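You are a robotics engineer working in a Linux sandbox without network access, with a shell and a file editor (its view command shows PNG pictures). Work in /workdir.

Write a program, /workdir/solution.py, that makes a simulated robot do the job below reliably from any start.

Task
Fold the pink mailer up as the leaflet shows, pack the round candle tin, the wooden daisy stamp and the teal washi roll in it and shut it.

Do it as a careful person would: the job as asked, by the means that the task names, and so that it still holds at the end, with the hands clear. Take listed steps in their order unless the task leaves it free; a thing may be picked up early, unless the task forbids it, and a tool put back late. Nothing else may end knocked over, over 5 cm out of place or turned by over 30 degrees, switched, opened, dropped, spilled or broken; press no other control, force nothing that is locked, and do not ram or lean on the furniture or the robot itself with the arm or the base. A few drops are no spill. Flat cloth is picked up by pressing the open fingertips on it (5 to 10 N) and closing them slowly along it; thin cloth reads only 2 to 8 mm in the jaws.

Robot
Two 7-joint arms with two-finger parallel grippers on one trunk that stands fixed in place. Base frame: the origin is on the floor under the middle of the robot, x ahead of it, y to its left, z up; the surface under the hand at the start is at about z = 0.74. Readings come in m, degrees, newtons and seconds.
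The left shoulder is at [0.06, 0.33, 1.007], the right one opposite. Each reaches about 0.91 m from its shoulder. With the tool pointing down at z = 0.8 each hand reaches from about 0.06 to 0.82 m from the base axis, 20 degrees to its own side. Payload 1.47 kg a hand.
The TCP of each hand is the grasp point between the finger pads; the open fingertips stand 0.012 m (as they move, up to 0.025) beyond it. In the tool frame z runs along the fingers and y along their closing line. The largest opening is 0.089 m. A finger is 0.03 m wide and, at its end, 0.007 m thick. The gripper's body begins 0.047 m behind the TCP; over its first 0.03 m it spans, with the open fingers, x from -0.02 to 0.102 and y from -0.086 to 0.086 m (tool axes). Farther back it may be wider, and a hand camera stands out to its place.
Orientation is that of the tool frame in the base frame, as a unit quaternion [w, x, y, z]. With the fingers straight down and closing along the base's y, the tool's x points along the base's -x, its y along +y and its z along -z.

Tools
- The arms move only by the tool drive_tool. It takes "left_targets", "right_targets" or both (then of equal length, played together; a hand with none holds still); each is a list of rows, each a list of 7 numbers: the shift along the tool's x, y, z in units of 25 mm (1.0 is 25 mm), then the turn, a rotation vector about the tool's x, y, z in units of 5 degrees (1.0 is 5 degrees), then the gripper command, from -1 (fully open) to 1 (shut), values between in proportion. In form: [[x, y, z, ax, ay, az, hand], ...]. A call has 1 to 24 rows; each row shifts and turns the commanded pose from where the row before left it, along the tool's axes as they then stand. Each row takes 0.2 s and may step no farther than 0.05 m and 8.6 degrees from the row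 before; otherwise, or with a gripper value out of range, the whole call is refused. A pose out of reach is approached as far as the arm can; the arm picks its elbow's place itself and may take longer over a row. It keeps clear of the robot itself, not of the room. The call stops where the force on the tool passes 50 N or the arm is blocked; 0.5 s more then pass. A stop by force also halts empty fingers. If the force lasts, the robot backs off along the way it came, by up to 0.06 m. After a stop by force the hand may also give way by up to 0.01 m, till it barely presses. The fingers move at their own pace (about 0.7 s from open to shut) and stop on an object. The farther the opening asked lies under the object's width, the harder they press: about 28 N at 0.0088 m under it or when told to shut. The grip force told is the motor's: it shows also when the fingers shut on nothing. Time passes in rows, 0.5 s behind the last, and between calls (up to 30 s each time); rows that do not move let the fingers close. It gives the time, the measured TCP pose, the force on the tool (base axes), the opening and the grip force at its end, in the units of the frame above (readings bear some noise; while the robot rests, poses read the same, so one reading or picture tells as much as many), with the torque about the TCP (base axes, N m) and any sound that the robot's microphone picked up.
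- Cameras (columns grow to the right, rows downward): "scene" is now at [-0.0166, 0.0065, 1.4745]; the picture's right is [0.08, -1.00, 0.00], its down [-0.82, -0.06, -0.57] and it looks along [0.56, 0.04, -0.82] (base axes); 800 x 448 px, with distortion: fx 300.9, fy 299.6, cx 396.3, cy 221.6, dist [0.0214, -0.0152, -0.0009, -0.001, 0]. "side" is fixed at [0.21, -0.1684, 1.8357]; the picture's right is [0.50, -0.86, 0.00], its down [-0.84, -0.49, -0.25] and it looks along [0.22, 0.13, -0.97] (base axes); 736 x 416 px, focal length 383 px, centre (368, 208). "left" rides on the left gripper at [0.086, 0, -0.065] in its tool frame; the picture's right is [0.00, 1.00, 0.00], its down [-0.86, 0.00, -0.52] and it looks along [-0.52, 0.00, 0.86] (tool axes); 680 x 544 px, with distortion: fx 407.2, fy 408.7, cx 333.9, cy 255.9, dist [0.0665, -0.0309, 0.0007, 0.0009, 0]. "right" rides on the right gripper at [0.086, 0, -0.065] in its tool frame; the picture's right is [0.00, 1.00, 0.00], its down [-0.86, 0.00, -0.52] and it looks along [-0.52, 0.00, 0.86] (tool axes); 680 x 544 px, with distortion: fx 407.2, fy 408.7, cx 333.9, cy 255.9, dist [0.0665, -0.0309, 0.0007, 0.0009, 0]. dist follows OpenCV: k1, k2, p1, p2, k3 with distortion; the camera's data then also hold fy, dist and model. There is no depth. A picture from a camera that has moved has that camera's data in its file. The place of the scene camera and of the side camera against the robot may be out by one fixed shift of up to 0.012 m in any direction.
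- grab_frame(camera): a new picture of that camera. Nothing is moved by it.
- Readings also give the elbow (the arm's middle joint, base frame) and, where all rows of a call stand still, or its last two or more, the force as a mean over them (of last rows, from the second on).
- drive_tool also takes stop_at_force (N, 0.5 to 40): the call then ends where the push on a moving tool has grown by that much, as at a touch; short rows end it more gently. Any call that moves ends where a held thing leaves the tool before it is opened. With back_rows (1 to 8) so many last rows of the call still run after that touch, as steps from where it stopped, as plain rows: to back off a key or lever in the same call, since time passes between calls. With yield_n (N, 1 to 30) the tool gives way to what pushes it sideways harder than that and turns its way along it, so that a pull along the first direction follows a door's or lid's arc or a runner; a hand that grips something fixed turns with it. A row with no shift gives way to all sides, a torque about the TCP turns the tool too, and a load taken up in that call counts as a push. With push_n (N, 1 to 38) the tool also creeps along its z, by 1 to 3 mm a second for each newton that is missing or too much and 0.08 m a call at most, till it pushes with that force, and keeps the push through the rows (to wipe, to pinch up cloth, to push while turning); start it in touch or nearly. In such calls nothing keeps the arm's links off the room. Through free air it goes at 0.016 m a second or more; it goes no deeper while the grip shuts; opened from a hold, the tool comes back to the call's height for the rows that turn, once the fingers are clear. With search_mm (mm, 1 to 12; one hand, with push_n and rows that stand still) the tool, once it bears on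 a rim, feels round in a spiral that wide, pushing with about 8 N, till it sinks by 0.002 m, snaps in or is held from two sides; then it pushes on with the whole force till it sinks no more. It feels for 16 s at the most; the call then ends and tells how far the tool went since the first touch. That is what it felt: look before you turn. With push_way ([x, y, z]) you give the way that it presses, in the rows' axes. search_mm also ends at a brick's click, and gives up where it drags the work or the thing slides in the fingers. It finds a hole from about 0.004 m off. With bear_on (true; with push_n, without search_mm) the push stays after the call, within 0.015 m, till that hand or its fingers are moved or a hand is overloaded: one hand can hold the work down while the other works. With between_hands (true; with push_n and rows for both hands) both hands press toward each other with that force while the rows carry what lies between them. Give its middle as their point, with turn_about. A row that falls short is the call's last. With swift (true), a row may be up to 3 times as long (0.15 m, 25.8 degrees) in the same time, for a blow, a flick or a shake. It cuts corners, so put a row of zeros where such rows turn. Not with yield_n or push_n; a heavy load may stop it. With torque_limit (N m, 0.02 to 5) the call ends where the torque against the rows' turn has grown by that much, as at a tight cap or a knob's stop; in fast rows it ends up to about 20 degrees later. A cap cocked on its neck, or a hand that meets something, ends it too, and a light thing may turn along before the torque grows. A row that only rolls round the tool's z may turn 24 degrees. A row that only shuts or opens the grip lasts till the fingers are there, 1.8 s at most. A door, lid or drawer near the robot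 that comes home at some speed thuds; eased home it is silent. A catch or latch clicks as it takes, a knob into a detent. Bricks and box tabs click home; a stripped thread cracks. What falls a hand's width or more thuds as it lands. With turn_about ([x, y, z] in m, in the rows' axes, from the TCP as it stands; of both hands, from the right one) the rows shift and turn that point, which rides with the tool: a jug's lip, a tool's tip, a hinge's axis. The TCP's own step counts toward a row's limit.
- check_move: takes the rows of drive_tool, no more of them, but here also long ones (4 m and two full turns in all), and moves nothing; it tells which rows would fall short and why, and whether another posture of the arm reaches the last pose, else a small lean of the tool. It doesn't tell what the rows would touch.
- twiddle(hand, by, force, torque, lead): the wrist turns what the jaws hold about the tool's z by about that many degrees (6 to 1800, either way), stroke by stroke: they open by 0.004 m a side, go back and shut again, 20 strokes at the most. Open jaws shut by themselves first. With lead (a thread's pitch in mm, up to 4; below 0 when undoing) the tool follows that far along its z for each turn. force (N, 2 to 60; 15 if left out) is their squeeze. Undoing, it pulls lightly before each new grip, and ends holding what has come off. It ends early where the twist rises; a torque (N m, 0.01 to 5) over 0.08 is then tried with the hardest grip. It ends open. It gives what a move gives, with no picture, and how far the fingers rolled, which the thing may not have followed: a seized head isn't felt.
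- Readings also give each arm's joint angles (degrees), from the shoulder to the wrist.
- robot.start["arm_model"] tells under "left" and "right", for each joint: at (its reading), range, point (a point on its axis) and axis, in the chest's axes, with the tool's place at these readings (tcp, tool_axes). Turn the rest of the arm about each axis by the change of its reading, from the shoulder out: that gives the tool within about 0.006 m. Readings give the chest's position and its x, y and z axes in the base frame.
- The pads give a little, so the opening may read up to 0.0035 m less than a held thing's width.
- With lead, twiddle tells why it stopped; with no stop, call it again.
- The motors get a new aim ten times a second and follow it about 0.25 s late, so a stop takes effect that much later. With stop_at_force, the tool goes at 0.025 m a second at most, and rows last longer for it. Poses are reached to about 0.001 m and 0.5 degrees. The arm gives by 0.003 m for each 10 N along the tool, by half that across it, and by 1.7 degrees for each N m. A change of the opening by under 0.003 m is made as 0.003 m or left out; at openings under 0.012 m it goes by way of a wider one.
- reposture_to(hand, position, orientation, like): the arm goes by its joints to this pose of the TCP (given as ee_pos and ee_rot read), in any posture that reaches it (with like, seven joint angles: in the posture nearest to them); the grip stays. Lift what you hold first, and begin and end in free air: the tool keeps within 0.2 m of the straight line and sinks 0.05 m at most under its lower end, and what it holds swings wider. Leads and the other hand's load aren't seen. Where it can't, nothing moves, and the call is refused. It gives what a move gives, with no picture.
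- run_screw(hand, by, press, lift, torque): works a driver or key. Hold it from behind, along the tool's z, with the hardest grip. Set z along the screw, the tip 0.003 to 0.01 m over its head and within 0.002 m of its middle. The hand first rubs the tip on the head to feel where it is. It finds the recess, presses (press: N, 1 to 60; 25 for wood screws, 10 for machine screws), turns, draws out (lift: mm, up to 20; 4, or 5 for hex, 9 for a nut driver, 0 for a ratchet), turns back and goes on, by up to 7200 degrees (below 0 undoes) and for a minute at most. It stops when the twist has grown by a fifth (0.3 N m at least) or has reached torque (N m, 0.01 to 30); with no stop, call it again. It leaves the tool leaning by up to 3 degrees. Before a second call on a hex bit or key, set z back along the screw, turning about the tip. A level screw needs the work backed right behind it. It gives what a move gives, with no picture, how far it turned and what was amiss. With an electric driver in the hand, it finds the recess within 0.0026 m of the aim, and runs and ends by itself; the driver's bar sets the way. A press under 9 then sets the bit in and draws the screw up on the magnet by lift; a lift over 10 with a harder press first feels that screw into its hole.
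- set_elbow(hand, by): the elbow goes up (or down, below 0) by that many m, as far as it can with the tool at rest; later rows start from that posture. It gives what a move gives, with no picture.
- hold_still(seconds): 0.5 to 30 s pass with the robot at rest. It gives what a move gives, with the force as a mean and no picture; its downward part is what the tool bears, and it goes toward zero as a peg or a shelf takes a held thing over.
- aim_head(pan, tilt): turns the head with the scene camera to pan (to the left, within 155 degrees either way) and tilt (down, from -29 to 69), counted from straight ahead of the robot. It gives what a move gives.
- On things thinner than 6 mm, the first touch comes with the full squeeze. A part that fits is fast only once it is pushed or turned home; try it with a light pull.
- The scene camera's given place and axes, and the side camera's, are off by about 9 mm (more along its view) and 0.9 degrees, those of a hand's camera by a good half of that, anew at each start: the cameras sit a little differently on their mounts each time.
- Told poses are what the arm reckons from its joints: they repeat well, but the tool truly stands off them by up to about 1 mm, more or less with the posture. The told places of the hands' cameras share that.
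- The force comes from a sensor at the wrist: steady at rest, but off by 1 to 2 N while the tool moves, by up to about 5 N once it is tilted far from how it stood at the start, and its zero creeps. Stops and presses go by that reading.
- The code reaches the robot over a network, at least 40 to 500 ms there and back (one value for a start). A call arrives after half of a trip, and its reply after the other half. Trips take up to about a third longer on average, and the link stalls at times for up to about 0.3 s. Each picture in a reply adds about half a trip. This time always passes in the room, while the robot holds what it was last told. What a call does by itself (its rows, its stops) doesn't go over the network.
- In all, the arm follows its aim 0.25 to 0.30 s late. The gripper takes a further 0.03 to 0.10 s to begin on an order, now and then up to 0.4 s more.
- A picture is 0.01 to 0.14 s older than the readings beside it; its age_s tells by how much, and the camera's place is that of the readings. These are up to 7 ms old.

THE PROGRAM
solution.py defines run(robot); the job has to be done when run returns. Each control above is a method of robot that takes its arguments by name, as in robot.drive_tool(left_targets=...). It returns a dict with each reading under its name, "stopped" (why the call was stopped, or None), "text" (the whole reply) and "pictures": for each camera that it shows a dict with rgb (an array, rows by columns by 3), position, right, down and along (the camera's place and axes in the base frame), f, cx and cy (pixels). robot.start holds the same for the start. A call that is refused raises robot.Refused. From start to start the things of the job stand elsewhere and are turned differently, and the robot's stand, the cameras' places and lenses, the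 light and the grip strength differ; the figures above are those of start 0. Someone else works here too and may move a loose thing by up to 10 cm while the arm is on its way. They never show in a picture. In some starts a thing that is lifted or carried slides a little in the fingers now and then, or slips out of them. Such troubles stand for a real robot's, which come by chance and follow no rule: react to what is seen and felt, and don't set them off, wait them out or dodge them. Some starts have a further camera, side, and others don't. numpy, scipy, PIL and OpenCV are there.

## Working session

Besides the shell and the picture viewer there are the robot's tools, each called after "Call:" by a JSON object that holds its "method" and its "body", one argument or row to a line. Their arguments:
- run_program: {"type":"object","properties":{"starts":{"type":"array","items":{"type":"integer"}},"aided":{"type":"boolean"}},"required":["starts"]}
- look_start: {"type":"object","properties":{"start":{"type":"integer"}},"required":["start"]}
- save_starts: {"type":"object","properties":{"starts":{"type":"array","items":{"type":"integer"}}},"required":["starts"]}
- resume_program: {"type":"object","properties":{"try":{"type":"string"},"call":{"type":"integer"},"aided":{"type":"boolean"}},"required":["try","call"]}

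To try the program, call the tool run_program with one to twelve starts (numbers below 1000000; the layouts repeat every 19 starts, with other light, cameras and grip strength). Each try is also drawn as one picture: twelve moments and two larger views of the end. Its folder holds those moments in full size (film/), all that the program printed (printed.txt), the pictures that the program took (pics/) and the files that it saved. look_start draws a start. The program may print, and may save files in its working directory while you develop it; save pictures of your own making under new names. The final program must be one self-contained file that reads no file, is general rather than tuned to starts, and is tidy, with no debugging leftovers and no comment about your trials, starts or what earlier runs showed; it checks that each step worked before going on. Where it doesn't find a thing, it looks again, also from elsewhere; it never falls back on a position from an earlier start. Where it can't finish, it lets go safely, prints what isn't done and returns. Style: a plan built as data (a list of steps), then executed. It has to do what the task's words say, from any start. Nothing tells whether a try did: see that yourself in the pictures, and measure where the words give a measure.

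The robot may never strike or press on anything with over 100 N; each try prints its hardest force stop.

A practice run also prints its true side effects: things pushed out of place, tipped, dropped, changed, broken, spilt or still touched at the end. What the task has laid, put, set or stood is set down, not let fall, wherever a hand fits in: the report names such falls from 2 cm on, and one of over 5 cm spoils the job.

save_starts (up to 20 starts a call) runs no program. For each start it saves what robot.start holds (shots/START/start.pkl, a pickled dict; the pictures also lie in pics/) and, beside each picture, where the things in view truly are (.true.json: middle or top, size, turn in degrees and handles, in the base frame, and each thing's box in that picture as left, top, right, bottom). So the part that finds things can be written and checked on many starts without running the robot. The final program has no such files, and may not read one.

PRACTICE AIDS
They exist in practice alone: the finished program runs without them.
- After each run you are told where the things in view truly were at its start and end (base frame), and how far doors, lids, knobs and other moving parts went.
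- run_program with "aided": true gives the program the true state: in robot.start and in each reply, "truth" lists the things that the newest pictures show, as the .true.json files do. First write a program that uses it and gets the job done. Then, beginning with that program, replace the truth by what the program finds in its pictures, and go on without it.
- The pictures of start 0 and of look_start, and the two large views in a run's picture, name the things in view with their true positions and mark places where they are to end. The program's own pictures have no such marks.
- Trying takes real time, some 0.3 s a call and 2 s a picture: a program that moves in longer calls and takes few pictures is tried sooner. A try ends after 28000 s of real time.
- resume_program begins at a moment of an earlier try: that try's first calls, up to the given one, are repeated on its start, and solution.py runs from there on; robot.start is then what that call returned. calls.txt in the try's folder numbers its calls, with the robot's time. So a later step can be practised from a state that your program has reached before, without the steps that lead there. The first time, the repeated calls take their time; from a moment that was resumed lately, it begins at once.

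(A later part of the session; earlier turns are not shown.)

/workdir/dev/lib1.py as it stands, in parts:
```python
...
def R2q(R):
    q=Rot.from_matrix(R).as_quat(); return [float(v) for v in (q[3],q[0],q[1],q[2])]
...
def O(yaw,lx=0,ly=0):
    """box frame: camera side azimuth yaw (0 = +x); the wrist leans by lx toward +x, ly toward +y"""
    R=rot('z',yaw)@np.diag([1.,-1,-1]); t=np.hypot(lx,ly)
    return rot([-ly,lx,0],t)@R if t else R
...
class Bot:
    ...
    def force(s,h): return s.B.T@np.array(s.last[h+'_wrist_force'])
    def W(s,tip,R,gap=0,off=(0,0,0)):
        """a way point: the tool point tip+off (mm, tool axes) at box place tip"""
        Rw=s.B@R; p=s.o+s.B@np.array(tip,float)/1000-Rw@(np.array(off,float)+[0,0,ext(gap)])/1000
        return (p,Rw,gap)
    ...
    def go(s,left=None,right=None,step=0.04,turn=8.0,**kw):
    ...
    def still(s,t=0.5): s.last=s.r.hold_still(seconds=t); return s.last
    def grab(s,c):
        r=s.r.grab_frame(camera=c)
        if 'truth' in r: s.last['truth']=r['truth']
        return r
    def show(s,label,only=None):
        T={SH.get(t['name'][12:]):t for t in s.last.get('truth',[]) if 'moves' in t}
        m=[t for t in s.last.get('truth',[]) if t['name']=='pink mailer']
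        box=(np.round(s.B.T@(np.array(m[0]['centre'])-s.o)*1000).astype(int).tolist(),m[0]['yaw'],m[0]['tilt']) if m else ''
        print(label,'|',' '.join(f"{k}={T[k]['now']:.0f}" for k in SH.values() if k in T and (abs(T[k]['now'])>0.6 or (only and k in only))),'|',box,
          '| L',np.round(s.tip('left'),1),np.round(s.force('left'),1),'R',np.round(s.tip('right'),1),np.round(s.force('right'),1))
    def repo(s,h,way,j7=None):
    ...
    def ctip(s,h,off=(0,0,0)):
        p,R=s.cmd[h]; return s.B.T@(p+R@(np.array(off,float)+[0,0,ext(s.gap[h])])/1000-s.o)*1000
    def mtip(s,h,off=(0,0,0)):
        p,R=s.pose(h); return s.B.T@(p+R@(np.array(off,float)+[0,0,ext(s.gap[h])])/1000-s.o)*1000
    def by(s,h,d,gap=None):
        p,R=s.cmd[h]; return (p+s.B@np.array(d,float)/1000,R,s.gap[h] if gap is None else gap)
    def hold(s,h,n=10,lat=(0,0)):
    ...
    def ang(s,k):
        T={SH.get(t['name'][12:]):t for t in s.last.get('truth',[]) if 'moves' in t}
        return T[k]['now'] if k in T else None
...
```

```bash
cd /workdir; sed -n '/^def run/,$p' solution.py; cat shots/10/pics/000_scene.true.json | head -c 5000; ls shots/10/pics
```

```text
def run(robot):
    b=Bot(robot); W=b.W
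    b.repo('left',W((-100,0,250),O(180)))
    b.repo('right',W((150,0,250),O(90)))
    RR=O(90); off=(15,0,0); X=35
    b.go(left=[W((-15,35,60),O(180,-35,15))],right=[W((X,-119,60),RR,0,off)])
    b.go(left=[W((-15,35,20),O(180,-35,15))],right=[W((X,-119,5),RR,0,off)])
    b.hold('left',30,(0,-4)); b.show('hold'); b.grab('right')
    def log(l): print(l,'F',b.ang('F'),'cmd',r1(b.ctip('right',off)),r1(b.mtip('right',off)),r1(b.force('right')),r1(b.force('left')))
    b.go(right=[W((X,-119,0.5),RR,0,off)])
    b.go(right=[W((X,-110,1.0),RR,0,off)],step=0.001); log('in')
    b.go(right=[W((X,-110,6),RR,0,off)],step=0.002); log('up')
    b.go(right=[W((X,-118,4),RR,0,off)],step=0.001); log('out')
    b.go(right=[W((X,-118,0),RR,0,off)],step=0.001); log('down')
    b.go(right=[W((X,-109,1.2),RR,0,off)],step=0.001); log('in')
    L=57.5; hy=-56.5
    def P(a,pre,dz,lean):
        c,s=np.cos(np.radians(a)),np.sin(np.radians(a))
        return W((X,hy-L*c+pre-1.5*s,1.5+L*s-dz),O(90,0,-lean),0,off)
    for a in (4,7,10,13,16,20,25,30,40,50,60,70,80,90):
        lean=min(25,np.degrees(np.arcsin(min(1,(L*np.sin(np.radians(a))-3)/32))))
        b.go(right=[P(a,np.interp(a,[0,20,50],[6,6,4]),np.interp(a,[0,50,80],[0,0,10]),lean)],step=0.003,turn=3); log(f'a{a}')
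        if a>5 and b.ang('F')<2: return
    b.grab('right'); RR=O(90,0,-25)
    for y in (-58,-64,-70,-76,-82,-88,-100):
        b.go(right=[W((X,y,45 if y>-85 else 35),RR,0,off)],step=0.004); log('back')
    b.still(5); log('wait')
    for y,z in ((-45,45),(-35,40),(-25,32)):
        b.go(right=[W((X,-100,25),RR,0,off),W((X,-62,45),RR,0,off),W((X,y,z),RR,0,off)],step=0.005); log('over')
        b.go(right=[W((X,-60,48),RR,0,off),W((X,-100,40),RR,0,off)],step=0.005); log('back')
    b.still(20); log('wait'); b.grab('right'); b.q()
{"time_s": 0.0, "things": [{"name": "pink mailer", "centre": [0.484, -0.014, 0.741], "size": [0.196, 0.113, 0.003], "yaw": -90.0, "tilt": 0, "foot_top_z": [0.74, 0.743], "box": [358, 231, 431, 268]}, {"name": "round candle tin", "centre": [0.559, -0.463, 0.751], "size": [0.053, 0.053, 0.022], "yaw": 125.0, "tilt": 0, "foot_top_z": [0.74, 0.762], "box": [533, 211, 554, 228]}, {"name": "pink mailer inside", "top": [0.488, -0.014, 0.743], "size": [0.152, 0.086], "yaw": -90.0}, {"name": "wooden daisy stamp", "centre": [0.558, 0.318, 0.749], "size": [0.052, 0.038, 0.018], "yaw": 98.0, "tilt": 0, "foot_top_z": [0.74, 0.758], "box": [269, 222, 289, 238]}, {"name": "washi roll", "centre": [0.74, -0.199, 0.748], "size": [0.046, 0.046, 0.016], "yaw": 161.0, "tilt": 0, "foot_top_z": [0.74, 0.756], "box": [438, 175, 453, 188]}, {"name": "pink mailer left outer wall", "centre": [0.483, 0.114, 0.741], "moves": "turns", "axis": [1.0, 0.0, 0.0], "pivot": [0.483, 0.085, 0.741], "now": -0.0, "shut_open": [90.0, 0.0], "box": [336, 234, 359, 270]}, {"name": "pink mailer left wall top", "centre": [0.483, 0.146, 0.741], "moves": "turns", "axis": [1.0, 0.0, 0.0], "pivot": [0.483, 0.143, 0.741], "now": 0.0, "shut_open": [90.0, 0.0], "box": [334, 235, 339, 268]}, {"name":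 "pink mailer left front ear", "centre": [0.399, 0.106, 0.741], "handles": [[0.403, 0.125, 0.741]], "moves": "turns", "axis": [1.0, 0.0, 0.0], "pivot": [0.397, 0.081, 0.741], "now": -0.0, "shut_open": [90.0, 0.0], "box": [339, 269, 359, 287]}, {"name": "pink mailer left inner wall", "centre": [0.483, 0.178, 0.741], "handles": [[0.483, 0.199, 0.741]], "moves": "turns", "axis": [1.0, 0.0, 0.0], "pivot": [0.483, 0.149, 0.741], "now": 0.0, "shut_open": [90.0, 0.0], "box": [313, 235, 337, 268]}, {"name": "pink mailer right inner wall", "centre": [0.485, -0.205, 0.741], "handles": [[0.485, -0.226, 0.741]], "moves": "turns", "axis": [-1.0, 0.0, 0.0], "pivot": [0.485, -0.177, 0.741], "now": 0.0, "shut_open": [90.0, 0.0], "box": [449, 230, 475, 263]}, {"name": "washi roll", "centre": [0.47, 0.26, 0.748], "size": [0.046, 0.046, 0.016], "yaw": 0.0, "tilt": 0, "foot_top_z": [0.74, 0.756], "box": [284, 246, 303, 264]}, {"name": "pink mailer left back ear", "centre": [0.567, 0.106, 0.741], "handles": [[0.563, 0.126, 0.741]], "moves": "turns", "axis": [1.0, 0.0, 0.0], "pivot": [0.57, 0.082, 0.741], "now": 0.0, "shut_open": [90.0, 0.0], "box": [342, 219, 361, 234]}, {"name": "pink mailer right wall top", "centre": [0.484, -0.174, 0.741], "moves": "turns", "axis": [-1.0, 0.0, 0.0], "pivot": [0.484, -0.17, 0.741], "now": 0.0, "shut_open": [90.0, 0.0], "box": [446, 231, 455, 263]}, {"name": "pink mailer right front ear", "centre": [0.4, -0.134, 0.741], "handles": [[0.404, -0.153, 0.741]], "moves": "turns", "axis": [-1.0, 0.0, 0.0], "pivot": [0.398, -0.109, 0.741], "now": -0.0, "shut_open": [90.0, 0.0], "box": [430, 264, 451, 283]}, {"name": "pink mailer front wall", "centre": [0.399, -0.014, 0.741], "moves": "turns", "axis": [0.0, 1.0, 0.0], "pivot": [0.427, -0.014, 0.741], "now": 0.0, "shut_open":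 [90.0, 0.0], "box": [358, 264, 433, 288]}, {"name": "pink mailer right outer wall", "centre": [0.484, -0.141, 0.741], "moves": "turns", "axis": [-1.0, 0.0, 0.0], "pivot": [0.484, -0.112, 0.741], "now": -0.0, "shut_open": [90.0, 0.0], "box": [426, 229, 453, 264]}]}000_left.json
000_left.png
000_left.true.json
000_right.json
000_right.png
000_right.true.json
000_scene.json
000_scene.png
000_scene.true.json
000_side.json
000_side.png
000_side.true.json
```

View /workdir/shots/10/pics/000_side.png

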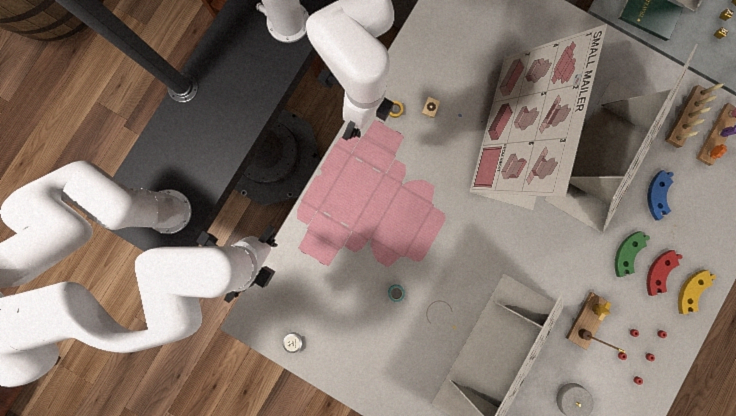

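```bash
cd /workdir; ls runs/014_start10 runs/014_start10/*; cat runs/014_start10/printed.txt; cat runs/014_start10/calls.txt | head -40
```

```text
runs/014_start10/calls.txt
runs/014_start10/film.png
runs/014_start10/printed.txt
runs/014_start10/solution.py

runs/014_start10:
calls.txt
film
film.png
pics
printed.txt
solution.py

runs/014_start10/film:
00_0s.png
01_6s.png
02_6s.png
03_12s.png
04_18s.png
05_18s.png
06_23s.png
07_23s.png
08_29s.png
09_35s.png
10_35s.png
11_37s.png

runs/014_start10/pics:
000_left.json
000_left.png
000_right.json
000_right.png
000_scene.json
000_scene.png
000_side.json
000_side.png
011_right.json
011_right.png
repo left [ 30.   2.  -0. 106.   0.  71. 120.] [38.4, 2.1, -8.6, 106.7, 0.2, 71.1, 119.7] None
repo right [ 26.  -4.  -4. 114.  -0.  70.  22.] [29.9, -4.5, -8.3, 113.9, -0.7, 70.4, 22.1] None
   hold [-1.4 -1.8 30.5]
hold |  | ([0, 0, 1], -90.0, 0) | L [-14.2  34.4  10.7] [ 2.6  4.3 30.4] R [  34.7 -135.4    4.8] [-0.  -0.2 -0.1]
in F -0.0 cmd [  35. -110.    1.] [  35.5 -115.3    0.3] [ 1.  -6.9  2.8] [ 2.5  4.5 30.3]
up F 3.8 cmd [  35. -110.    6.] [  35.4 -114.9    4.1] [-0.1 -4.9 -1.3] [ 2.4  4.5 30.2]
out F 1.1 cmd [  35. -118.    4.] [  34.4 -119.     4.7] [ 0.2 -0.   0.1] [ 2.5  4.2 30.3]
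down F 1.1 cmd [  35. -118.    0.] [  34.8 -119.8    0.6] [-0.1 -0.2 -0.3] [ 2.4  4.2 30.4]
in F -0.0 cmd [  35.  -109.     1.2] [  35.1 -114.9    0.2] [-1.  -7.6  0.6] [ 2.4  4.3 30.2]
a4 F 2.9 cmd [  35.  -108.     5.5] [  35.6 -114.2    3.2] [-0.9 -8.5 -0.7] [ 2.   4.5 30.6]
a7 F 5.8 cmd [  35.  -107.8    8.5] [  36.  -113.2    6.2] [-0.2 -6.1 -1.4] [ 1.9  4.9 30. ]
a10 F 8.6 cmd [  35.  -107.4   11.5] [  36.3 -112.6    9.6] [ 0.2 -5.9 -1.9] [ 1.9  4.7 30. ]
a13 F 10.0 cmd [  35.  -106.9   14.4] [  36.  -112.1   11.6] [ 0.7 -6.4 -2.1] [ 1.7  4.7 30.2]
a16 F 0.0 cmd [  35.  -106.2   17.3] [  35.1 -107.8   17.9] [-0.1 -0.4  0. ] [ 1.6  4.6 30. ]
1 6.2 s reposture_to
2 10.2 s reposture_to
3 12.4 s drive_tool
4 13.6 s drive_tool
5 15.7 s drive_tool
6 18.0 s drive_tool
7 19.5 s drive_tool
8 19.7 s grab_frame
9 20.7 s drive_tool
10 23.4 s drive_tool
11 24.8 s drive_tool
12 27.3 s drive_tool
13 28.8 s drive_tool
14 31.6 s drive_tool
15 32.7 s drive_tool
16 33.8 s drive_tool
17 35.0 s drive_tool
18 36.3 s drive_tool
19 37.4 s drive_tool
```

```bash
cd /workdir; cat >> dev/lib1.py <<'E'
def r1(v): return np.round(v,1).tolist()
E
cat dev/lib1.py > solution.py; cat >> solution.py <<'E'
def run(robot):
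    b=Bot(robot); W=b.W
    b.repo('left',W((-100,0,250),O(180)))
    b.repo('right',W((150,0,250),O(0)))
    RR=O(0); off=(-15,0,0); Y=-78
    b.go(left=[W((15,-25,60),O(180,-35,0))],right=[W((151,Y,60),RR,0,off)])
    b.go(left=[W((15,-25,20),O(180,-35,0))],right=[W((151,Y,5),RR,0,off)])
    b.hold('left',30,(4,0)); b.show('hold'); b.grab('right')
    def log(l): print(l,'e',b.ang('eRF'),'F',b.ang('F'),'cmd',r1(b.ctip('right',off)),r1(b.mtip('right',off)),r1(b.force('right')))
    b.go(right=[W((151,Y,0.5),RR,0,off)])
    L=51; hx=95
    def P(a,pre,lean=0,dz=0):
        c,s=np.cos(np.radians(a)),np.sin(np.radians(a))
        return W((hx+(L-pre)*c,Y,1.0+(L-pre*0.4)*s+dz),O(0,lean,0),0,off)
    b.go(right=[P(0,7)],step=0.001); log('in')
    for a in (5,10,15,20,25,30,35,40):
        b.go(right=[P(a,7)],step=0.003); log(f'a{a}')
        if a>5 and b.ang('eRF')<2: return
    b.go(right=[P(40,-6)],step=0.002); log('out')
    b.still(5); log('wait')
    for top in (60,75,90,105,120,140):
        b.go(right=[W((155,Y,35),RR,0,off),W((150,Y,4),O(0,25,0),0,off),W((125,Y,4),O(0,25,0),0,off)],step=0.01); log('under')
        c,s=np.cos(np.radians(top)),np.sin(np.radians(top))
        b.go(right=[W((hx+35*c+1.5*s,Y,35*s),O(0,25,0),0,off)] if top<100 else [W((hx+1.5,Y,35),O(0,25,0),0,off),W((hx+35*c+1.5*s,Y,35*s),O(0,25,0),0,off)],step=0.005); log(f'top{top}')
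        b.go(right=[W((hx+1.5,Y,40),O(0,25,0),0,off),W((155,Y,35),O(0,25,0),0,off)] if top>100 else [W((155,Y,35),O(0,25,0),0,off)],step=0.005); log('back')
    b.still(20); log('wait'); b.grab('right')
E
```

```text
(no output)
```

Call:
{"method": "run_program", "body": {
  "starts": [10],
  "aided": true
}}

```text
start 10: the program ran to its end; ended at 29 s after 13 calls; force stops 0; side effects: wj mailer is still touched; picture: runs/015_start10/film.png
truly, at the start (base frame, m): pink mailer middle [0.484, -0.014, 0.741], turned -90.0 degrees; round candle tin middle [0.559, -0.463, 0.751], turned 125.0 degrees; pink mailer inside top [0.488, -0.014, 0.743], turned -90.0 degrees; wooden daisy stamp middle [0.558, 0.318, 0.749], turned 98.0 degrees; washi roll middle [0.74, -0.199, 0.748], turned 161.0 degrees; pink mailer left outer wall middle [0.483, 0.114, 0.741], turned to -0.0 degrees (shut 90.0, open 0.0); pink mailer left wall top middle [0.483, 0.146, 0.741], turned to 0.0 degrees (shut 90.0, open 0.0); pink mailer left front ear middle [0.399, 0.106, 0.741], turned to -0.0 degrees (shut 90.0, open 0.0); pink mailer left inner wall middle [0.483, 0.178, 0.741], turned to 0.0 degrees (shut 90.0, open 0.0); pink mailer right inner wall middle [0.485, -0.205, 0.741], turned to 0.0 degrees (shut 90.0, open 0.0); washi roll middle [0.47, 0.26, 0.748], turned 0.0 degrees; pink mailer left back ear middle [0.567, 0.106, 0.741], turned to 0.0 degrees (shut 90.0, open 0.0); pink mailer right wall top middle [0.484, -0.174, 0.741], turned to 0.0 degrees (shut 90.0, open 0.0); pink mailer right front ear middle [0.4, -0.134, 0.741], turned to -0.0 degrees (shut 90.0, open 0.0); pink mailer front wall middle [0.399, -0.014, 0.741], turned to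 0.0 degrees (shut 90.0, open 0.0); pink mailer right outer wall middle [0.484, -0.141, 0.741], turned to -0.0 degrees (shut 90.0, open 0.0)
truly, at the end (base frame, m): pink mailer middle [0.484, -0.013, 0.741], turned -90.0 degrees; round candle tin middle [0.559, -0.463, 0.751], turned 125.0 degrees; pink mailer inside top [0.488, -0.013, 0.743], turned -90.0 degrees; wooden daisy stamp middle [0.558, 0.318, 0.749], turned 98.0 degrees; washi roll middle [0.74, -0.199, 0.748], turned 161.0 degrees; pink mailer right front ear middle [0.399, -0.133, 0.741], turned to -0.0 degrees (shut 90.0, open 0.0); pink mailer front wall middle [0.399, -0.013, 0.741], turned to 0.0 degrees (shut 90.0, open 0.0); pink mailer right wall top middle [0.483, -0.173, 0.742], turned to -0.0 degrees (shut 90.0, open 0.0); pink mailer right outer wall middle [0.484, -0.14, 0.742], turned to 0.0 degrees (shut 90.0, open 0.0); pink mailer right inner wall middle [0.483, -0.205, 0.742], turned to -0.0 degrees (shut 90.0, open 0.0); pink mailer back wall middle [0.57, -0.013, 0.742], turned to 0.0 degrees (shut 90.0, open 0.0); pink mailer left outer wall middle [0.484, 0.115, 0.742], turned to 0.0 degrees (shut 90.0, open 0.0); pink mailer left front ear middle [0.4, 0.107, 0.742], turned to 0.0 degrees (shut 90.0, open 0.0); pink mailer right back ear middle [0.568, -0.133, 0.742], turned to 0.0 degrees (shut 90.0, open 0.0); pink mailer left back ear middle [0.568, 0.107, 0.742], turned to 0.0 degrees (shut 90.0, open 0.0); pink mailer left wall top middle [0.484, 0.147, 0.742], turned to -0.0 degrees (shut 90.0, open 0.0)
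truly, parts that move: pink mailer left outer wall turns from 90 (shut) to 0 (open) degrees: -0 at the start, -0 to -0 on the way, 0 at the end; pink mailer left wall top turns from 90 (shut) to 0 (open) degrees: 0 at the start, 0 to 0 on the way, -0 at the end; pink mailer left front ear turns from 90 (shut) to 0 (open) degrees: -0 at the start, -0 to -0 on the way, 0 at the end; pink mailer left inner wall turns from 90 (shut) to 0 (open) degrees: 0 at the start, 0 to 0 on the way, 0 at the end; pink mailer right inner wall turns from 90 (shut) to 0 (open) degrees: 0 at the start, 0 to 0 on the way, -0 at the end; pink mailer left back ear turns from 90 (shut) to 0 (open) degrees: 0 at the start, 0 to 0 on the way, 0 at the end; pink mailer right wall top turns from 90 (shut) to 0 (open) degrees: 0 at the start, 0 to 0 on the way, -0 at the end; pink mailer right front ear turns from 90 (shut) to 0 (open) degrees: -0 at the start, -0 to 7.5 on the way, -0 at the end
repo left [ 30.   2.  -0. 106.   0.  71. 120.] [38.3, 2.2, -8.5, 106.6, 0.2, 71.2, 119.6] None
repo right [ 26.  -4.  -4. 114.  -0.  70. 112.] [33.0, -4.3, -11.2, 113.9, -1.0, 70.3, 112.2] None
   hold [-4.  -4.4 29.2]
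hold |  | ([0, 0, 1], -90.0, 0) | L [ 15.2 -24.3  10.6] [-1.6  0.4 30.5] R [165.9 -79.    5.8] [-0.  -0.2  0.1]
in e -0.0 F 0.0 cmd [139.0, -78.0, 1.0] [147.2, -79.2, 0.8] [15.4, 0.1, 3.7]
a5 e 2.5 F 0.0 cmd [138.8, -78.0, 5.2] [145.6, -80.2, 3.3] [11.5, -0.7, 0.2]
a10 e 7.5 F 0.0 cmd [138.3, -78.0, 9.4] [144.7, -79.9, 8.8] [12.2, -0.3, 1.2]
a15 e -0.0 F 0.0 cmd [137.5, -78.0, 13.5] [137.2, -79.2, 13.6] [-0.4, -0.2, -0.2]
```

```bash
cd /workdir; cat dev/lib1.py > solution.py; cat >> solution.py <<'E'
def run(robot):
    b=Bot(robot); W=b.W
    b.repo('left',W((-100,0,250),O(180)))
    b.repo('right',W((150,0,250),O(0)))
    RR=O(0); off=(-15,0,0); Y=-78
    b.go(left=[W((15,-25,60),O(180,-35,0))],right=[W((151,Y,60),RR,0,off)])
    b.go(left=[W((15,-25,20),O(180,-35,0))],right=[W((151,Y,5),RR,0,off)])
    b.hold('left',30,(4,0)); b.show('hold'); b.grab('right')
    def log(l):
        e=b.ang('eRF'); m=b.mtip('right',off)
        print(l,'e',e,'F',b.ang('F'),'cmd',r1(b.ctip('right',off)),r1(m),r1(b.force('right')),'rel',r1(m[2]-1.45-51*np.sin(np.radians(e))))
    L=51; hx=95
    def P(a,pre,lean=0,dz=0):
        c,s=np.cos(np.radians(a)),np.sin(np.radians(a))
        return W((hx+(L-pre)*c,Y,0.5+(L-pre*0.4)*s+dz),O(0,lean,0),0,off)
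    for pre in (3,6):
        b.go(right=[W((151,Y,30),RR,0,off),W((151,Y,0.2),RR,0,off)],step=0.01)
        b.go(right=[P(0,pre)],step=0.002); log('in')
        b.go(right=[P(7,pre)],step=0.01); log('7')
        for i in range(3): b.still(3); log('wait')
    for pre,top in ((5,20),(5,40),(3,40),(8,40)):
        b.go(right=[W((151,Y,30),RR,0,off),W((151,Y,0.2),RR,0,off)],step=0.01)
        b.go(right=[P(0,pre)],step=0.002); log('in')
        b.go(right=[P(a,pre) for a in range(10,top+1,10)],step=0.02); log(f'{top}')
        b.go(right=[P(top,-6)],step=0.004); log('out')
        if b.ang('eRF')>3: break
E
```

```text
(no output)
```

Call:
{"method": "run_program", "body": {
  "starts": [10],
  "aided": true
}}

```text
start 10: the program ran to its end; ended at 59 s after 24 calls; force stops 0; side effects: wj mailer is still touched; picture: runs/016_start10/film.png
truly, at the start (base frame, m): pink mailer middle [0.484, -0.014, 0.741], turned -90.0 degrees; round candle tin middle [0.559, -0.463, 0.751], turned 125.0 degrees; pink mailer inside top [0.488, -0.014, 0.743], turned -90.0 degrees; wooden daisy stamp middle [0.558, 0.318, 0.749], turned 98.0 degrees; washi roll middle [0.74, -0.199, 0.748], turned 161.0 degrees; pink mailer left outer wall middle [0.483, 0.114, 0.741], turned to -0.0 degrees (shut 90.0, open 0.0); pink mailer left wall top middle [0.483, 0.146, 0.741], turned to 0.0 degrees (shut 90.0, open 0.0); pink mailer left front ear middle [0.399, 0.106, 0.741], turned to -0.0 degrees (shut 90.0, open 0.0); pink mailer left inner wall middle [0.483, 0.178, 0.741], turned to 0.0 degrees (shut 90.0, open 0.0); pink mailer right inner wall middle [0.485, -0.205, 0.741], turned to 0.0 degrees (shut 90.0, open 0.0); washi roll middle [0.47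, 0.26, 0.748], turned 0.0 degrees; pink mailer left back ear middle [0.567, 0.106, 0.741], turned to 0.0 degrees (shut 90.0, open 0.0); pink mailer right wall top middle [0.484, -0.174, 0.741], turned to 0.0 degrees (shut 90.0, open 0.0); pink mailer right front ear middle [0.4, -0.134, 0.741], turned to -0.0 degrees (shut 90.0, open 0.0); pink mailer front wall middle [0.399, -0.014, 0.741], turned to 0.0 degrees (shut 90.0, open 0.0); pink mailer right outer wall middle [0.484, -0.141, 0.741], turned to -0.0 degrees (shut 90.0, open 0.0)
truly, at the end (base frame, m): pink mailer middle [0.485, -0.014, 0.741], turned -90.0 degrees; round candle tin middle [0.559, -0.463, 0.751], turned 125.0 degrees; pink mailer inside top [0.489, -0.014, 0.743], turned -90.0 degrees; wooden daisy stamp middle [0.558, 0.318, 0.749], turned 98.0 degrees; washi roll middle [0.74, -0.199, 0.748], turned 161.0 degrees; pink mailer right front ear middle [0.401, -0.134, 0.743], turned to 3.1 degrees (shut 90.0, open 0.0); pink mailer front wall middle [0.399, -0.014, 0.741], turned to 0.0 degrees (shut 90.0, open 0.0); pink mailer right wall top middle [0.485, -0.174, 0.742], turned to -0.0 degrees (shut 90.0, open 0.0); pink mailer right inner wall middle [0.485, -0.206, 0.742], turned to -0.0 degrees (shut 90.0, open 0.0); pink mailer right outer wall middle [0.485, -0.142, 0.742], turned to 0.0 degrees (shut 90.0, open 0.0); pink mailer back wall middle [0.57, -0.014, 0.741], turned to -0.0 degrees (shut 90.0, open 0.0); pink mailer left outer wall middle [0.484, 0.113, 0.742], turned to 0.0 degrees (shut 90.0, open 0.0); pink mailer left front ear middle [0.4, 0.106, 0.742], turned to 0.0 degrees (shut 90.0, open 0.0); pink mailer left wall top middle [0.484, 0.146, 0.742], turned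 to -0.0 degrees (shut 90.0, open 0.0); pink mailer left back ear middle [0.569, 0.106, 0.742], turned to 0.0 degrees (shut 90.0, open 0.0); pink mailer right back ear middle [0.569, -0.134, 0.742], turned to 0.0 degrees (shut 90.0, open 0.0)
truly, parts that move: pink mailer left outer wall turns from 90 (shut) to 0 (open) degrees: -0 at the start, -0 to -0 on the way, 0 at the end; pink mailer left wall top turns from 90 (shut) to 0 (open) degrees: 0 at the start, 0 to 0 on the way, -0 at the end; pink mailer left front ear turns from 90 (shut) to 0 (open) degrees: -0 at the start, -0 to -0 on the way, 0 at the end; pink mailer left inner wall turns from 90 (shut) to 0 (open) degrees: 0 at the start, 0 to 0 on the way, 0 at the end; pink mailer right inner wall turns from 90 (shut) to 0 (open) degrees: 0 at the start, 0 to 0 on the way, -0 at the end; pink mailer left back ear turns from 90 (shut) to 0 (open) degrees: 0 at the start, 0 to 0 on the way, 0 at the end; pink mailer right wall top turns from 90 (shut) to 0 (open) degrees: 0 at the start, 0 to 0 on the way, -0 at the end; pink mailer right front ear turns from 90 (shut) to 0 (open) degrees: -0 at the start, -0 to 18.5 on the way, 3.1 at the end
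repo left [ 30.   2.  -0. 106.   0.  71. 120.] [38.3, 2.1, -8.5, 106.8, 0.4, 71.0, 119.7] None
repo right [ 26.  -4.  -4. 114.  -0.  70. 112.] [31.5, -4.1, -9.9, 113.7, -0.5, 70.6, 111.9] None
   hold [-3.7 -4.4 29.5]
hold |  | ([0, 1, 1], -90.0, 0) | L [ 14.5 -25.7  10.6] [-1.9  0.5 30.1] R [167.  -77.4   5.5] [-0.  -0.1  0. ]
in e -0.0 F 0.0 cmd [143.0, -78.0, 0.5] [147.9, -77.1, 1.0] [6.5, 0.3, 0.7] rel -0.5
7 e 6.6 F 0.0 cmd [142.6, -78.0, 6.6] [147.0, -77.2, 7.1] [6.9, 0.3, 0.1] rel -0.2
wait e 6.7 F 0.0 cmd [142.6, -78.0, 6.6] [147.0, -77.3, 7.1] [6.8, 0.2, 0.1] rel -0.3
wait e 6.7 F 0.0 cmd [142.6, -78.0, 6.6] [146.9, -77.3, 7.1] [6.8, 0.1, 0.2] rel -0.3
wait e 6.7 F 0.0 cmd [142.6, -78.0, 6.6] [146.9, -77.3, 7.1] [6.7, -0.1, 0.2] rel -0.3
in e -0.0 F 0.0 cmd [140.0, -78.0, 0.5] [147.4, -77.4, 0.7] [12.2, -0.1, 2.7] rel -0.8
7 e 5.7 F 0.0 cmd [139.7, -78.0, 6.4] [146.9, -77.3, 6.0] [10.8, 1.2, 0.4] rel -0.6
wait e 5.8 F 0.0 cmd [139.7, -78.0, 6.4] [146.7, -77.3, 6.0] [10.7, 1.0, 0.3] rel -0.7
wait e 5.8 F 0.0 cmd [139.7, -78.0, 6.4] [146.6, -77.4, 6.0] [10.7, 0.9, 0.5] rel -0.7
wait e 5.8 F 0.0 cmd [139.7, -78.0, 6.4] [146.5, -77.5, 6.0] [10.5, 0.7, 0.5] rel -0.7
in e -0.0 F 0.0 cmd [141.0, -78.0, 0.5] [147.3, -77.3, 0.7] [10.0, -0.2, 1.9] rel -0.8
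20 e 18.5 F 0.0 cmd [138.2, -78.0, 17.3] [144.3, -77.3, 17.2] [9.4, 0.1, 2.0] rel -0.5
out e 3.1 F 0.0 cmd [148.6, -78.0, 18.8] [150.0, -77.5, 19.1] [-0.2, 0.0, -0.1] rel 14.9
```

```bash
cd /workdir; cat dev/lib1.py > solution.py; cat >> solution.py <<'E'
def run(robot):
    b=Bot(robot); W=b.W
    b.repo('left',W((-100,0,250),O(180)))
    b.repo('right',W((150,0,250),O(0)))
    RR=O(0); off=(-15,0,0); Y=-78
    b.go(left=[W((0,-25,60),O(180,-35,0))],right=[W((151,Y,60),RR,0,off)])
    b.go(left=[W((0,-25,20),O(180,-35,0))],right=[W((151,Y,5),RR,0,off)])
    b.hold('left',30,(4,0)); b.show('hold'); b.grab('right')
    def log(l):
        e=b.ang('eRF'); m=b.mtip('right',off)
        print(l,'e',e,'F',b.ang('F'),'cmd',r1(b.ctip('right',off)),r1(m),r1(b.force('right')),'rel',r1(m[2]-1.45-51*np.sin(np.radians(e))))
    L=51; hx=95
    def P(a,pre,lean=0,dz=0):
        c,s=np.cos(np.radians(a)),np.sin(np.radians(a))
        return W((hx+(L-pre)*c,Y,0.2+(L-pre*0.4)*s+dz),O(0,lean,0),0,off)
    pre=5; top=40
    b.go(right=[W((151,Y,0.2),RR,0,off)],step=0.01)
    b.go(right=[P(0,pre)],step=0.002); log('in')
    b.go(right=[P(a,pre) for a in range(10,top+1,10)],step=0.02); log(f'{top}')
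    b.go(right=[P(top,-6)],step=0.004); log('out')
    b.still(5); log('wait')
    if b.ang('eRF')<10: return
    RL=O(0,25,0)
    for top in (60,90,105,120,140):
        b.go(right=[W((155,Y,35),RL,0,off),W((150,Y,14),RL,0,off)],step=0.02)
        c,s=np.cos(np.radians(top)),np.sin(np.radians(top))
        A=[a for a in range(30,top,15)]+[top]
        b.go(right=[W((hx+35*np.cos(np.radians(a))+1.5*np.sin(np.radians(a)),Y,35*np.sin(np.radians(a))),RL,0,off) for a in A],step=0.02); log(f'top{top}')
        b.go(right=[W((hx+1.5,Y,45),RL,0,off),W((155,Y,35),RL,0,off)] if top>100 else [W((155,Y,35),RL,0,off)],step=0.01); log('back')
        b.still(10); log('wait')
    b.still(30); log('wait'); b.still(30); log('wait'); b.grab('right')
E
```

```text
(no output)
```

Call:
{"method": "run_program", "body": {
  "starts": [10],
  "aided": true
}}

```text
start 10: the program ran to its end; ended at 177 s after 36 calls; force stops 0; side effects: wj mailer is still touched; picture: runs/017_start10/film.png
truly, at the start (base frame, m): pink mailer middle [0.484, -0.014, 0.741], turned -90.0 degrees; round candle tin middle [0.559, -0.463, 0.751], turned 125.0 degrees; pink mailer inside top [0.488, -0.014, 0.743], turned -90.0 degrees; wooden daisy stamp middle [0.558, 0.318, 0.749], turned 98.0 degrees; washi roll middle [0.74, -0.199, 0.748], turned 161.0 degrees; pink mailer left outer wall middle [0.483, 0.114, 0.741], turned to -0.0 degrees (shut 90.0, open 0.0); pink mailer left wall top middle [0.483, 0.146, 0.741], turned to 0.0 degrees (shut 90.0, open 0.0); pink mailer left front ear middle [0.399, 0.106, 0.741], turned to -0.0 degrees (shut 90.0, open 0.0); pink mailer left inner wall middle [0.483, 0.178, 0.741], turned to 0.0 degrees (shut 90.0, open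 0.0); pink mailer right inner wall middle [0.485, -0.205, 0.741], turned to 0.0 degrees (shut 90.0, open 0.0); washi roll middle [0.47, 0.26, 0.748], turned 0.0 degrees; pink mailer left back ear middle [0.567, 0.106, 0.741], turned to 0.0 degrees (shut 90.0, open 0.0); pink mailer right wall top middle [0.484, -0.174, 0.741], turned to 0.0 degrees (shut 90.0, open 0.0); pink mailer right front ear middle [0.4, -0.134, 0.741], turned to -0.0 degrees (shut 90.0, open 0.0); pink mailer front wall middle [0.399, -0.014, 0.741], turned to 0.0 degrees (shut 90.0, open 0.0); pink mailer right outer wall middle [0.484, -0.141, 0.741], turned to -0.0 degrees (shut 90.0, open 0.0)
truly, at the end (base frame, m): pink mailer middle [0.486, -0.009, 0.741], turned -91.0 degrees; round candle tin middle [0.559, -0.463, 0.751], turned 125.0 degrees; pink mailer inside top [0.49, -0.009, 0.743], turned -91.0 degrees; wooden daisy stamp middle [0.558, 0.318, 0.749], turned 98.0 degrees; washi roll middle [0.74, -0.199, 0.748], turned 161.0 degrees; pink mailer front wall middle [0.401, -0.008, 0.741], turned to 0.0 degrees (shut 90.0, open 0.0); pink mailer right front ear middle [0.4, -0.112, 0.765], turned to 68.3 degrees (shut 90.0, open 0.0); pink mailer right inner wall middle [0.483, -0.201, 0.742], turned to -0.0 degrees (shut 90.0, open 0.0); pink mailer right wall top middle [0.483, -0.169, 0.742], turned to -0.0 degrees (shut 90.0, open 0.0); pink mailer right outer wall middle [0.484, -0.137, 0.742], turned to 0.0 degrees (shut 90.0, open 0.0); pink mailer back wall middle [0.572, -0.011, 0.741], turned to -0.0 degrees (shut 90.0, open 0.0); pink mailer left outer wall middle [0.488, 0.118, 0.742], turned to 0.0 degrees (shut 90.0, open 0.0); pink mailer left front ear middle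 [0.404, 0.112, 0.742], turned to 0.0 degrees (shut 90.0, open 0.0); pink mailer left wall top middle [0.489, 0.15, 0.742], turned to -0.0 degrees (shut 90.0, open 0.0); pink mailer left back ear middle [0.572, 0.109, 0.742], turned to 0.0 degrees (shut 90.0, open 0.0); pink mailer right back ear middle [0.568, -0.131, 0.742], turned to 0.0 degrees (shut 90.0, open 0.0)
truly, parts that move: pink mailer left outer wall turns from 90 (shut) to 0 (open) degrees: -0 at the start, -0 to -0 on the way, 0 at the end; pink mailer left wall top turns from 90 (shut) to 0 (open) degrees: 0 at the start, 0 to 0 on the way, -0 at the end; pink mailer left front ear turns from 90 (shut) to 0 (open) degrees: -0 at the start, -0 to -0 on the way, 0 at the end; pink mailer left inner wall turns from 90 (shut) to 0 (open) degrees: 0 at the start, 0 to 0 on the way, 0 at the end; pink mailer right inner wall turns from 90 (shut) to 0 (open) degrees: 0 at the start, 0 to 0 on the way, -0 at the end; pink mailer left back ear turns from 90 (shut) to 0 (open) degrees: 0 at the start, 0 to 0 on the way, 0 at the end; pink mailer right wall top turns from 90 (shut) to 0 (open) degrees: 0 at the start, 0 to 0 on the way, -0 at the end; pink mailer right front ear turns from 90 (shut) to 0 (open) degrees: -0 at the start, -0 to 135.5 on the way, 68.3 at the end
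repo left [ 30.   2.  -0. 106.   0.  71. 120.] [38.3, 2.2, -8.5, 106.6, 0.2, 71.2, 119.6] None
repo right [ 26.  -4.  -4. 114.  -0.  70. 112.] [30.9, -4.3, -9.1, 113.8, -1.0, 70.4, 112.1] None
   hold [-3.6 -4.2 29.9]
hold |  | ([0, 0, 1], -90.0, 0) | L [  0.6 -24.5  10.7] [-0.9  1.5 28.7] R [165.2 -79.6   4.8] [-0.1 -0.2  0. ]
in e -0.0 F 0.0 cmd [141.0, -78.0, 0.2] [147.3, -79.8, -0.2] [14.1, -0.5, 3.3] rel -1.6
40 e 39.5 F 0.0 cmd [130.2, -78.0, 31.7] [134.4, -80.3, 33.3] [10.9, -3.9, 7.5] rel -0.6
out e 15.2 F 0.0 cmd [138.7, -78.0, 34.5] [137.7, -79.8, 34.3] [-0.2, 0.0, -0.3] rel 19.4
wait e 15.2 F 0.0 cmd [138.7, -78.0, 34.5] [137.8, -79.7, 34.4] [-0.2, -0.2, -0.3] rel 19.5
top60 e 43.3 F 0.0 cmd [113.8, -78.0, 30.3] [123.4, -80.2, 36.7] [23.7, -11.6, 21.4] rel 0.3
back e 17.5 F 0.0 cmd [155.0, -78.0, 35.0] [154.6, -80.6, 34.4] [-0.3, -0.4, 0.2] rel 17.6
wait e 17.5 F 0.0 cmd [155.0, -78.0, 35.0] [154.4, -79.5, 34.5] [-0.2, -0.2, 0.0] rel 17.7
top90 e 81.2 F 0.0 cmd [96.5, -78.0, 35.0] [95.0, -78.7, 52.2] [7.7, -14.6, 37.1] rel 0.3
back e 38.7 F 0.0 cmd [155.0, -78.0, 35.0] [153.8, -79.9, 34.9] [-0.3, 0.0, -0.1] rel 1.6
wait e 38.7 F 0.0 cmd [155.0, -78.0, 35.0] [153.5, -79.8, 34.9] [-0.2, -0.1, 0.0] rel 1.6
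top105 e 93.4 F 0.0 cmd [87.4, -78.0, 33.8] [86.3, -79.0, 33.7] [1.0, -0.0, 0.4] rel -18.6
back e 45.6 F 0.0 cmd [155.0, -78.0, 35.0] [153.9, -79.6, 35.0] [-0.2, -0.1, -0.2] rel -2.9
wait e 45.6 F 0.0 cmd [155.0, -78.0, 35.0] [153.5, -79.5, 35.0] [-0.3, -0.1, -0.1] rel -2.9
top120 e 111.5 F 0.0 cmd [78.8, -78.0, 30.3] [76.9, -78.7, 31.0] [0.7, -0.0, 0.7] rel -17.9
back e 55.6 F 0.0 cmd [155.0, -78.0, 35.0] [154.0, -80.4, 34.2] [-0.2, 0.0, 0.1] rel -9.3
wait e 55.6 F 0.0 cmd [155.0, -78.0, 35.0] [153.6, -79.7, 34.8] [0.0, 0.0, 0.3] rel -8.7
top140 e 135.5 F 0.0 cmd [69.2, -78.0, 22.5] [67.6, -79.1, 22.3] [0.8, 0.6, 0.8] rel -14.9
back e 68.3 F 0.0 cmd [155.0, -78.0, 35.0] [153.3, -80.0, 35.0] [0.1, 0.1, 0.1] rel -13.8
wait e 68.3 F 0.0 cmd [155.0, -78.0, 35.0] [153.1, -79.8, 35.0] [0.1, 0.1, 0.1] rel -13.8
wait e 68.3 F 0.0 cmd [155.0, -78.0, 35.0] [153.1, -79.8, 35.0] [-0.1, -0.1, 0.0] rel -13.8
wait e 68.3 F 0.0 cmd [155.0, -78.0, 35.0] [153.1, -79.8, 35.0] [0.1, -0.1, -0.1] rel -13.8
```

```bash
cd /workdir; cat dev/lib1.py > solution.py; cat >> solution.py <<'E'
def run(robot):
    b=Bot(robot); W=b.W
    b.repo('right',W((200,0,190),O(0)))
    T=np.array([[0,1,0],[-0.857,0,-0.515],[-0.515,0,0.857]]).T
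    Wd=np.array([[-1,0,0],[0,0,-1],[0,-1,0.]]).T
    R=Rot.from_matrix(Wd@T.T).as_matrix(); p=np.array([0.484,0.11,1.05])-R@[0.086,0,-0.065]
    robot.reposture_to(hand='left',position=list(map(float,p)),orientation=R2q(R))
    b.still()
    for g in (0,45,88):
        b.go(right=[W((200,0,190),O(0),g)]*6); b.grab('left')
    b.go(right=[W((200,0,190),O(90),0)]*2); b.grab('left')
    b.repo('left',W((-100,0,250),O(180)))
    RR=O(90); off=(15,0,0); X=35
    b.go(left=[W((-25,30,60),O(180,-35,15))],right=[W((X,-119,60),RR,0,off)])
    b.go(left=[W((-25,30,20),O(180,-35,15))],right=[W((X,-119,5),RR,0,off)])
    b.hold('left',32,(0,-4)); b.show('hold'); b.grab('right')
    L=57.5; hy=-56.5
    def log(l):
        e=b.ang('F'); m=b.mtip('right',off)
        print(l,'F',e,'cmd',r1(b.ctip('right',off)),r1(m),r1(b.force('right')),'rel',r1(m[2]-1.45-L*np.sin(np.radians(e))))
    def P(a,pre):
        c,s=np.cos(np.radians(a)),np.sin(np.radians(a))
        return W((X,hy-(L-pre)*c,0.2+(L-pre*0.4)*s),RR,0,off)
    b.go(right=[W((X,-119,0.2),RR,0,off)])
    pre=11; top=60
    b.go(right=[P(0,pre)],step=0.002); log('in')
    b.go(right=[P(a,pre if a<40 else 8) for a in range(10,top+1,10)],step=0.02); log(f'{top}')
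    b.go(right=[P(top,-10)],step=0.004); log('out')
    if b.ang('F')<10: return
    RL=O(90,0,-25)
    for top in (90,135,155,172):
        b.go(right=[W((X,-125,50),RL,0,off),W((X,-122,15),RL,0,off),W((X,-103,15),RL,0,off)],step=0.02)
        A=[a for a in range(30,top,15)]+[top]
        b.go(right=[W((X,hy-45*np.cos(np.radians(a))-1.5*np.sin(np.radians(a)),max(15,1.5+45*np.sin(np.radians(a)))),RL if a<150 else O(90,0,-15),0,off) for a in A],step=0.02); log(f'top{top}')
        if top>170: b.go(right=[b.by('right',(0,0,-6))]); log('more')
        b.go(right=[W((X,-58,50),RL,0,off),W((X,-125,45),RL,0,off)] if top>100 else [W((X,-125,45),RL,0,off)],step=0.01); log('back')
    b.grab('right'); b.show('end')
E
```

```text
(no output)
```

Call:
{"method": "run_program", "body": {
  "starts": [10],
  "aided": true
}}

```text
start 10: the program crashed; ended at 6 s after 2 calls; force stops 0; side effects: none; picture: runs/018_start10/film.png
truly, at the start (base frame, m): pink mailer middle [0.484, -0.014, 0.741], turned -90.0 degrees; round candle tin middle [0.559, -0.463, 0.751], turned 125.0 degrees; pink mailer inside top [0.488, -0.014, 0.743], turned -90.0 degrees; wooden daisy stamp middle [0.558, 0.318, 0.749], turned 98.0 degrees; washi roll middle [0.74, -0.199, 0.748], turned 161.0 degrees; pink mailer left outer wall middle [0.483, 0.114, 0.741], turned to -0.0 degrees (shut 90.0, open 0.0); pink mailer left wall top middle [0.483, 0.146, 0.741], turned to 0.0 degrees (shut 90.0, open 0.0); pink mailer left front ear middle [0.399, 0.106, 0.741], turned to -0.0 degrees (shut 90.0, open 0.0); pink mailer left inner wall middle [0.483, 0.178, 0.741], turned to 0.0 degrees (shut 90.0, open 0.0); pink mailer right inner wall middle [0.485, -0.205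, 0.741], turned to 0.0 degrees (shut 90.0, open 0.0); washi roll middle [0.47, 0.26, 0.748], turned 0.0 degrees; pink mailer left back ear middle [0.567, 0.106, 0.741], turned to 0.0 degrees (shut 90.0, open 0.0); pink mailer right wall top middle [0.484, -0.174, 0.741], turned to 0.0 degrees (shut 90.0, open 0.0); pink mailer right front ear middle [0.4, -0.134, 0.741], turned to -0.0 degrees (shut 90.0, open 0.0); pink mailer front wall middle [0.399, -0.014, 0.741], turned to 0.0 degrees (shut 90.0, open 0.0); pink mailer right outer wall middle [0.484, -0.141, 0.741], turned to -0.0 degrees (shut 90.0, open 0.0)
truly, at the end (base frame, m): pink mailer middle [0.484, -0.014, 0.741], turned -90.0 degrees; round candle tin middle [0.559, -0.463, 0.751], turned 125.0 degrees; pink mailer inside top [0.488, -0.014, 0.743], turned -90.0 degrees; wooden daisy stamp middle [0.558, 0.318, 0.749], turned 98.0 degrees; washi roll middle [0.74, -0.199, 0.748], turned 161.0 degrees; pink mailer right inner wall middle [0.485, -0.205, 0.741], turned to 0.0 degrees (shut 90.0, open 0.0); pink mailer right wall top middle [0.484, -0.174, 0.741], turned to 0.0 degrees (shut 90.0, open 0.0); pink mailer right outer wall middle [0.484, -0.141, 0.741], turned to -0.0 degrees (shut 90.0, open 0.0); pink mailer right front ear middle [0.4, -0.134, 0.741], turned to -0.0 degrees (shut 90.0, open 0.0); pink mailer right back ear middle [0.569, -0.133, 0.741], turned to 0.0 degrees (shut 90.0, open 0.0); pink mailer left outer wall middle [0.483, 0.114, 0.741], turned to -0.0 degrees (shut 90.0, open 0.0); pink mailer left wall top middle [0.483, 0.146, 0.741], turned to 0.0 degrees (shut 90.0, open 0.0); pink mailer left front ear middle [0.399, 0.106, 0.741], turned to -0.0 degrees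 (shut 90.0, open 0.0); pink mailer left inner wall middle [0.483, 0.178, 0.741], turned to 0.0 degrees (shut 90.0, open 0.0); pink mailer right lid wing middle [0.655, -0.121, 0.741], turned to 0.0 degrees (shut 90.0, open 0.0); washi roll middle [0.47, 0.26, 0.748], turned 0.0 degrees
truly, parts that move: pink mailer left outer wall turns from 90 (shut) to 0 (open) degrees: -0 at the start, -0 to -0 on the way, -0 at the end; pink mailer left wall top turns from 90 (shut) to 0 (open) degrees: 0 at the start, 0 to 0 on the way, 0 at the end; pink mailer left front ear turns from 90 (shut) to 0 (open) degrees: -0 at the start, -0 to -0 on the way, -0 at the end; pink mailer left inner wall turns from 90 (shut) to 0 (open) degrees: 0 at the start, 0 to 0 on the way, 0 at the end; pink mailer right inner wall turns from 90 (shut) to 0 (open) degrees: 0 at the start, 0 to 0 on the way, 0 at the end; pink mailer left back ear turns from 90 (shut) to 0 (open) degrees: 0 at the start, 0 to 0 on the way, 0 at the end; pink mailer right wall top turns from 90 (shut) to 0 (open) degrees: 0 at the start, 0 to 0 on the way, 0 at the end; pink mailer right front ear turns from 90 (shut) to 0 (open) degrees: -0 at the start, -0 to -0 on the way, -0 at the end
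repo right [ 23.  -5.  -7. 124.  -1.  60. 106.] [29.1, -5.1, -13.4, 124.8, -1.4, 60.0, 106.4] None
Traceback (most recent call last):
  File "solution.py", line 150, in run
    robot.reposture_to(hand='left',position=list(map(float,p)),orientation=R2q(R))
    ~~~~~~~~~~~~~~~~~~^^^^^^^^^^^^^^^^^^^^^^^^^^^^^^^^^^^^^^^^^^^^^^^^^^^^^^^^^^^^
Refused: it found no way there; nothing moved
```

```bash
cd /workdir; python3 - <<'E'
s=open('solution.py').read()
i=s.index("    T=np.array([[0,1,0]"); j=s.index("    b.still()\n")
s=s[:i]+"    b.repo('left',W((-100,0,300),O(180)))\n    b.go(left=[W((0,0,310),O(180,-59,0),88)])\n"+s[j:]
s=s.replace("    b.repo('left',W((-100,0,250),O(180)))\n    RR","    b.go(left=[W((-100,0,250),O(180))])\n    RR")
open('solution.py','w').write(s)
E
sed -n '/^def run/,$p' solution.py | head -14
```

```text
def run(robot):
    b=Bot(robot); W=b.W
    b.repo('right',W((200,0,190),O(0)))
    b.repo('left',W((-100,0,300),O(180)))
    b.go(left=[W((0,0,310),O(180,-59,0),88)])
    b.still()
    for g in (0,45,88):
        b.go(right=[W((200,0,190),O(0),g)]*6); b.grab('left')
    b.go(right=[W((200,0,190),O(90),0)]*2); b.grab('left')
    b.go(left=[W((-100,0,250),O(180))])
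    RR=O(90); off=(15,0,0); X=35
    b.go(left=[W((-25,30,60),O(180,-35,15))],right=[W((X,-119,60),RR,0,off)])
    b.go(left=[W((-25,30,20),O(180,-35,15))],right=[W((X,-119,5),RR,0,off)])
    b.hold('left',32,(0,-4)); b.show('hold'); b.grab('right')
```

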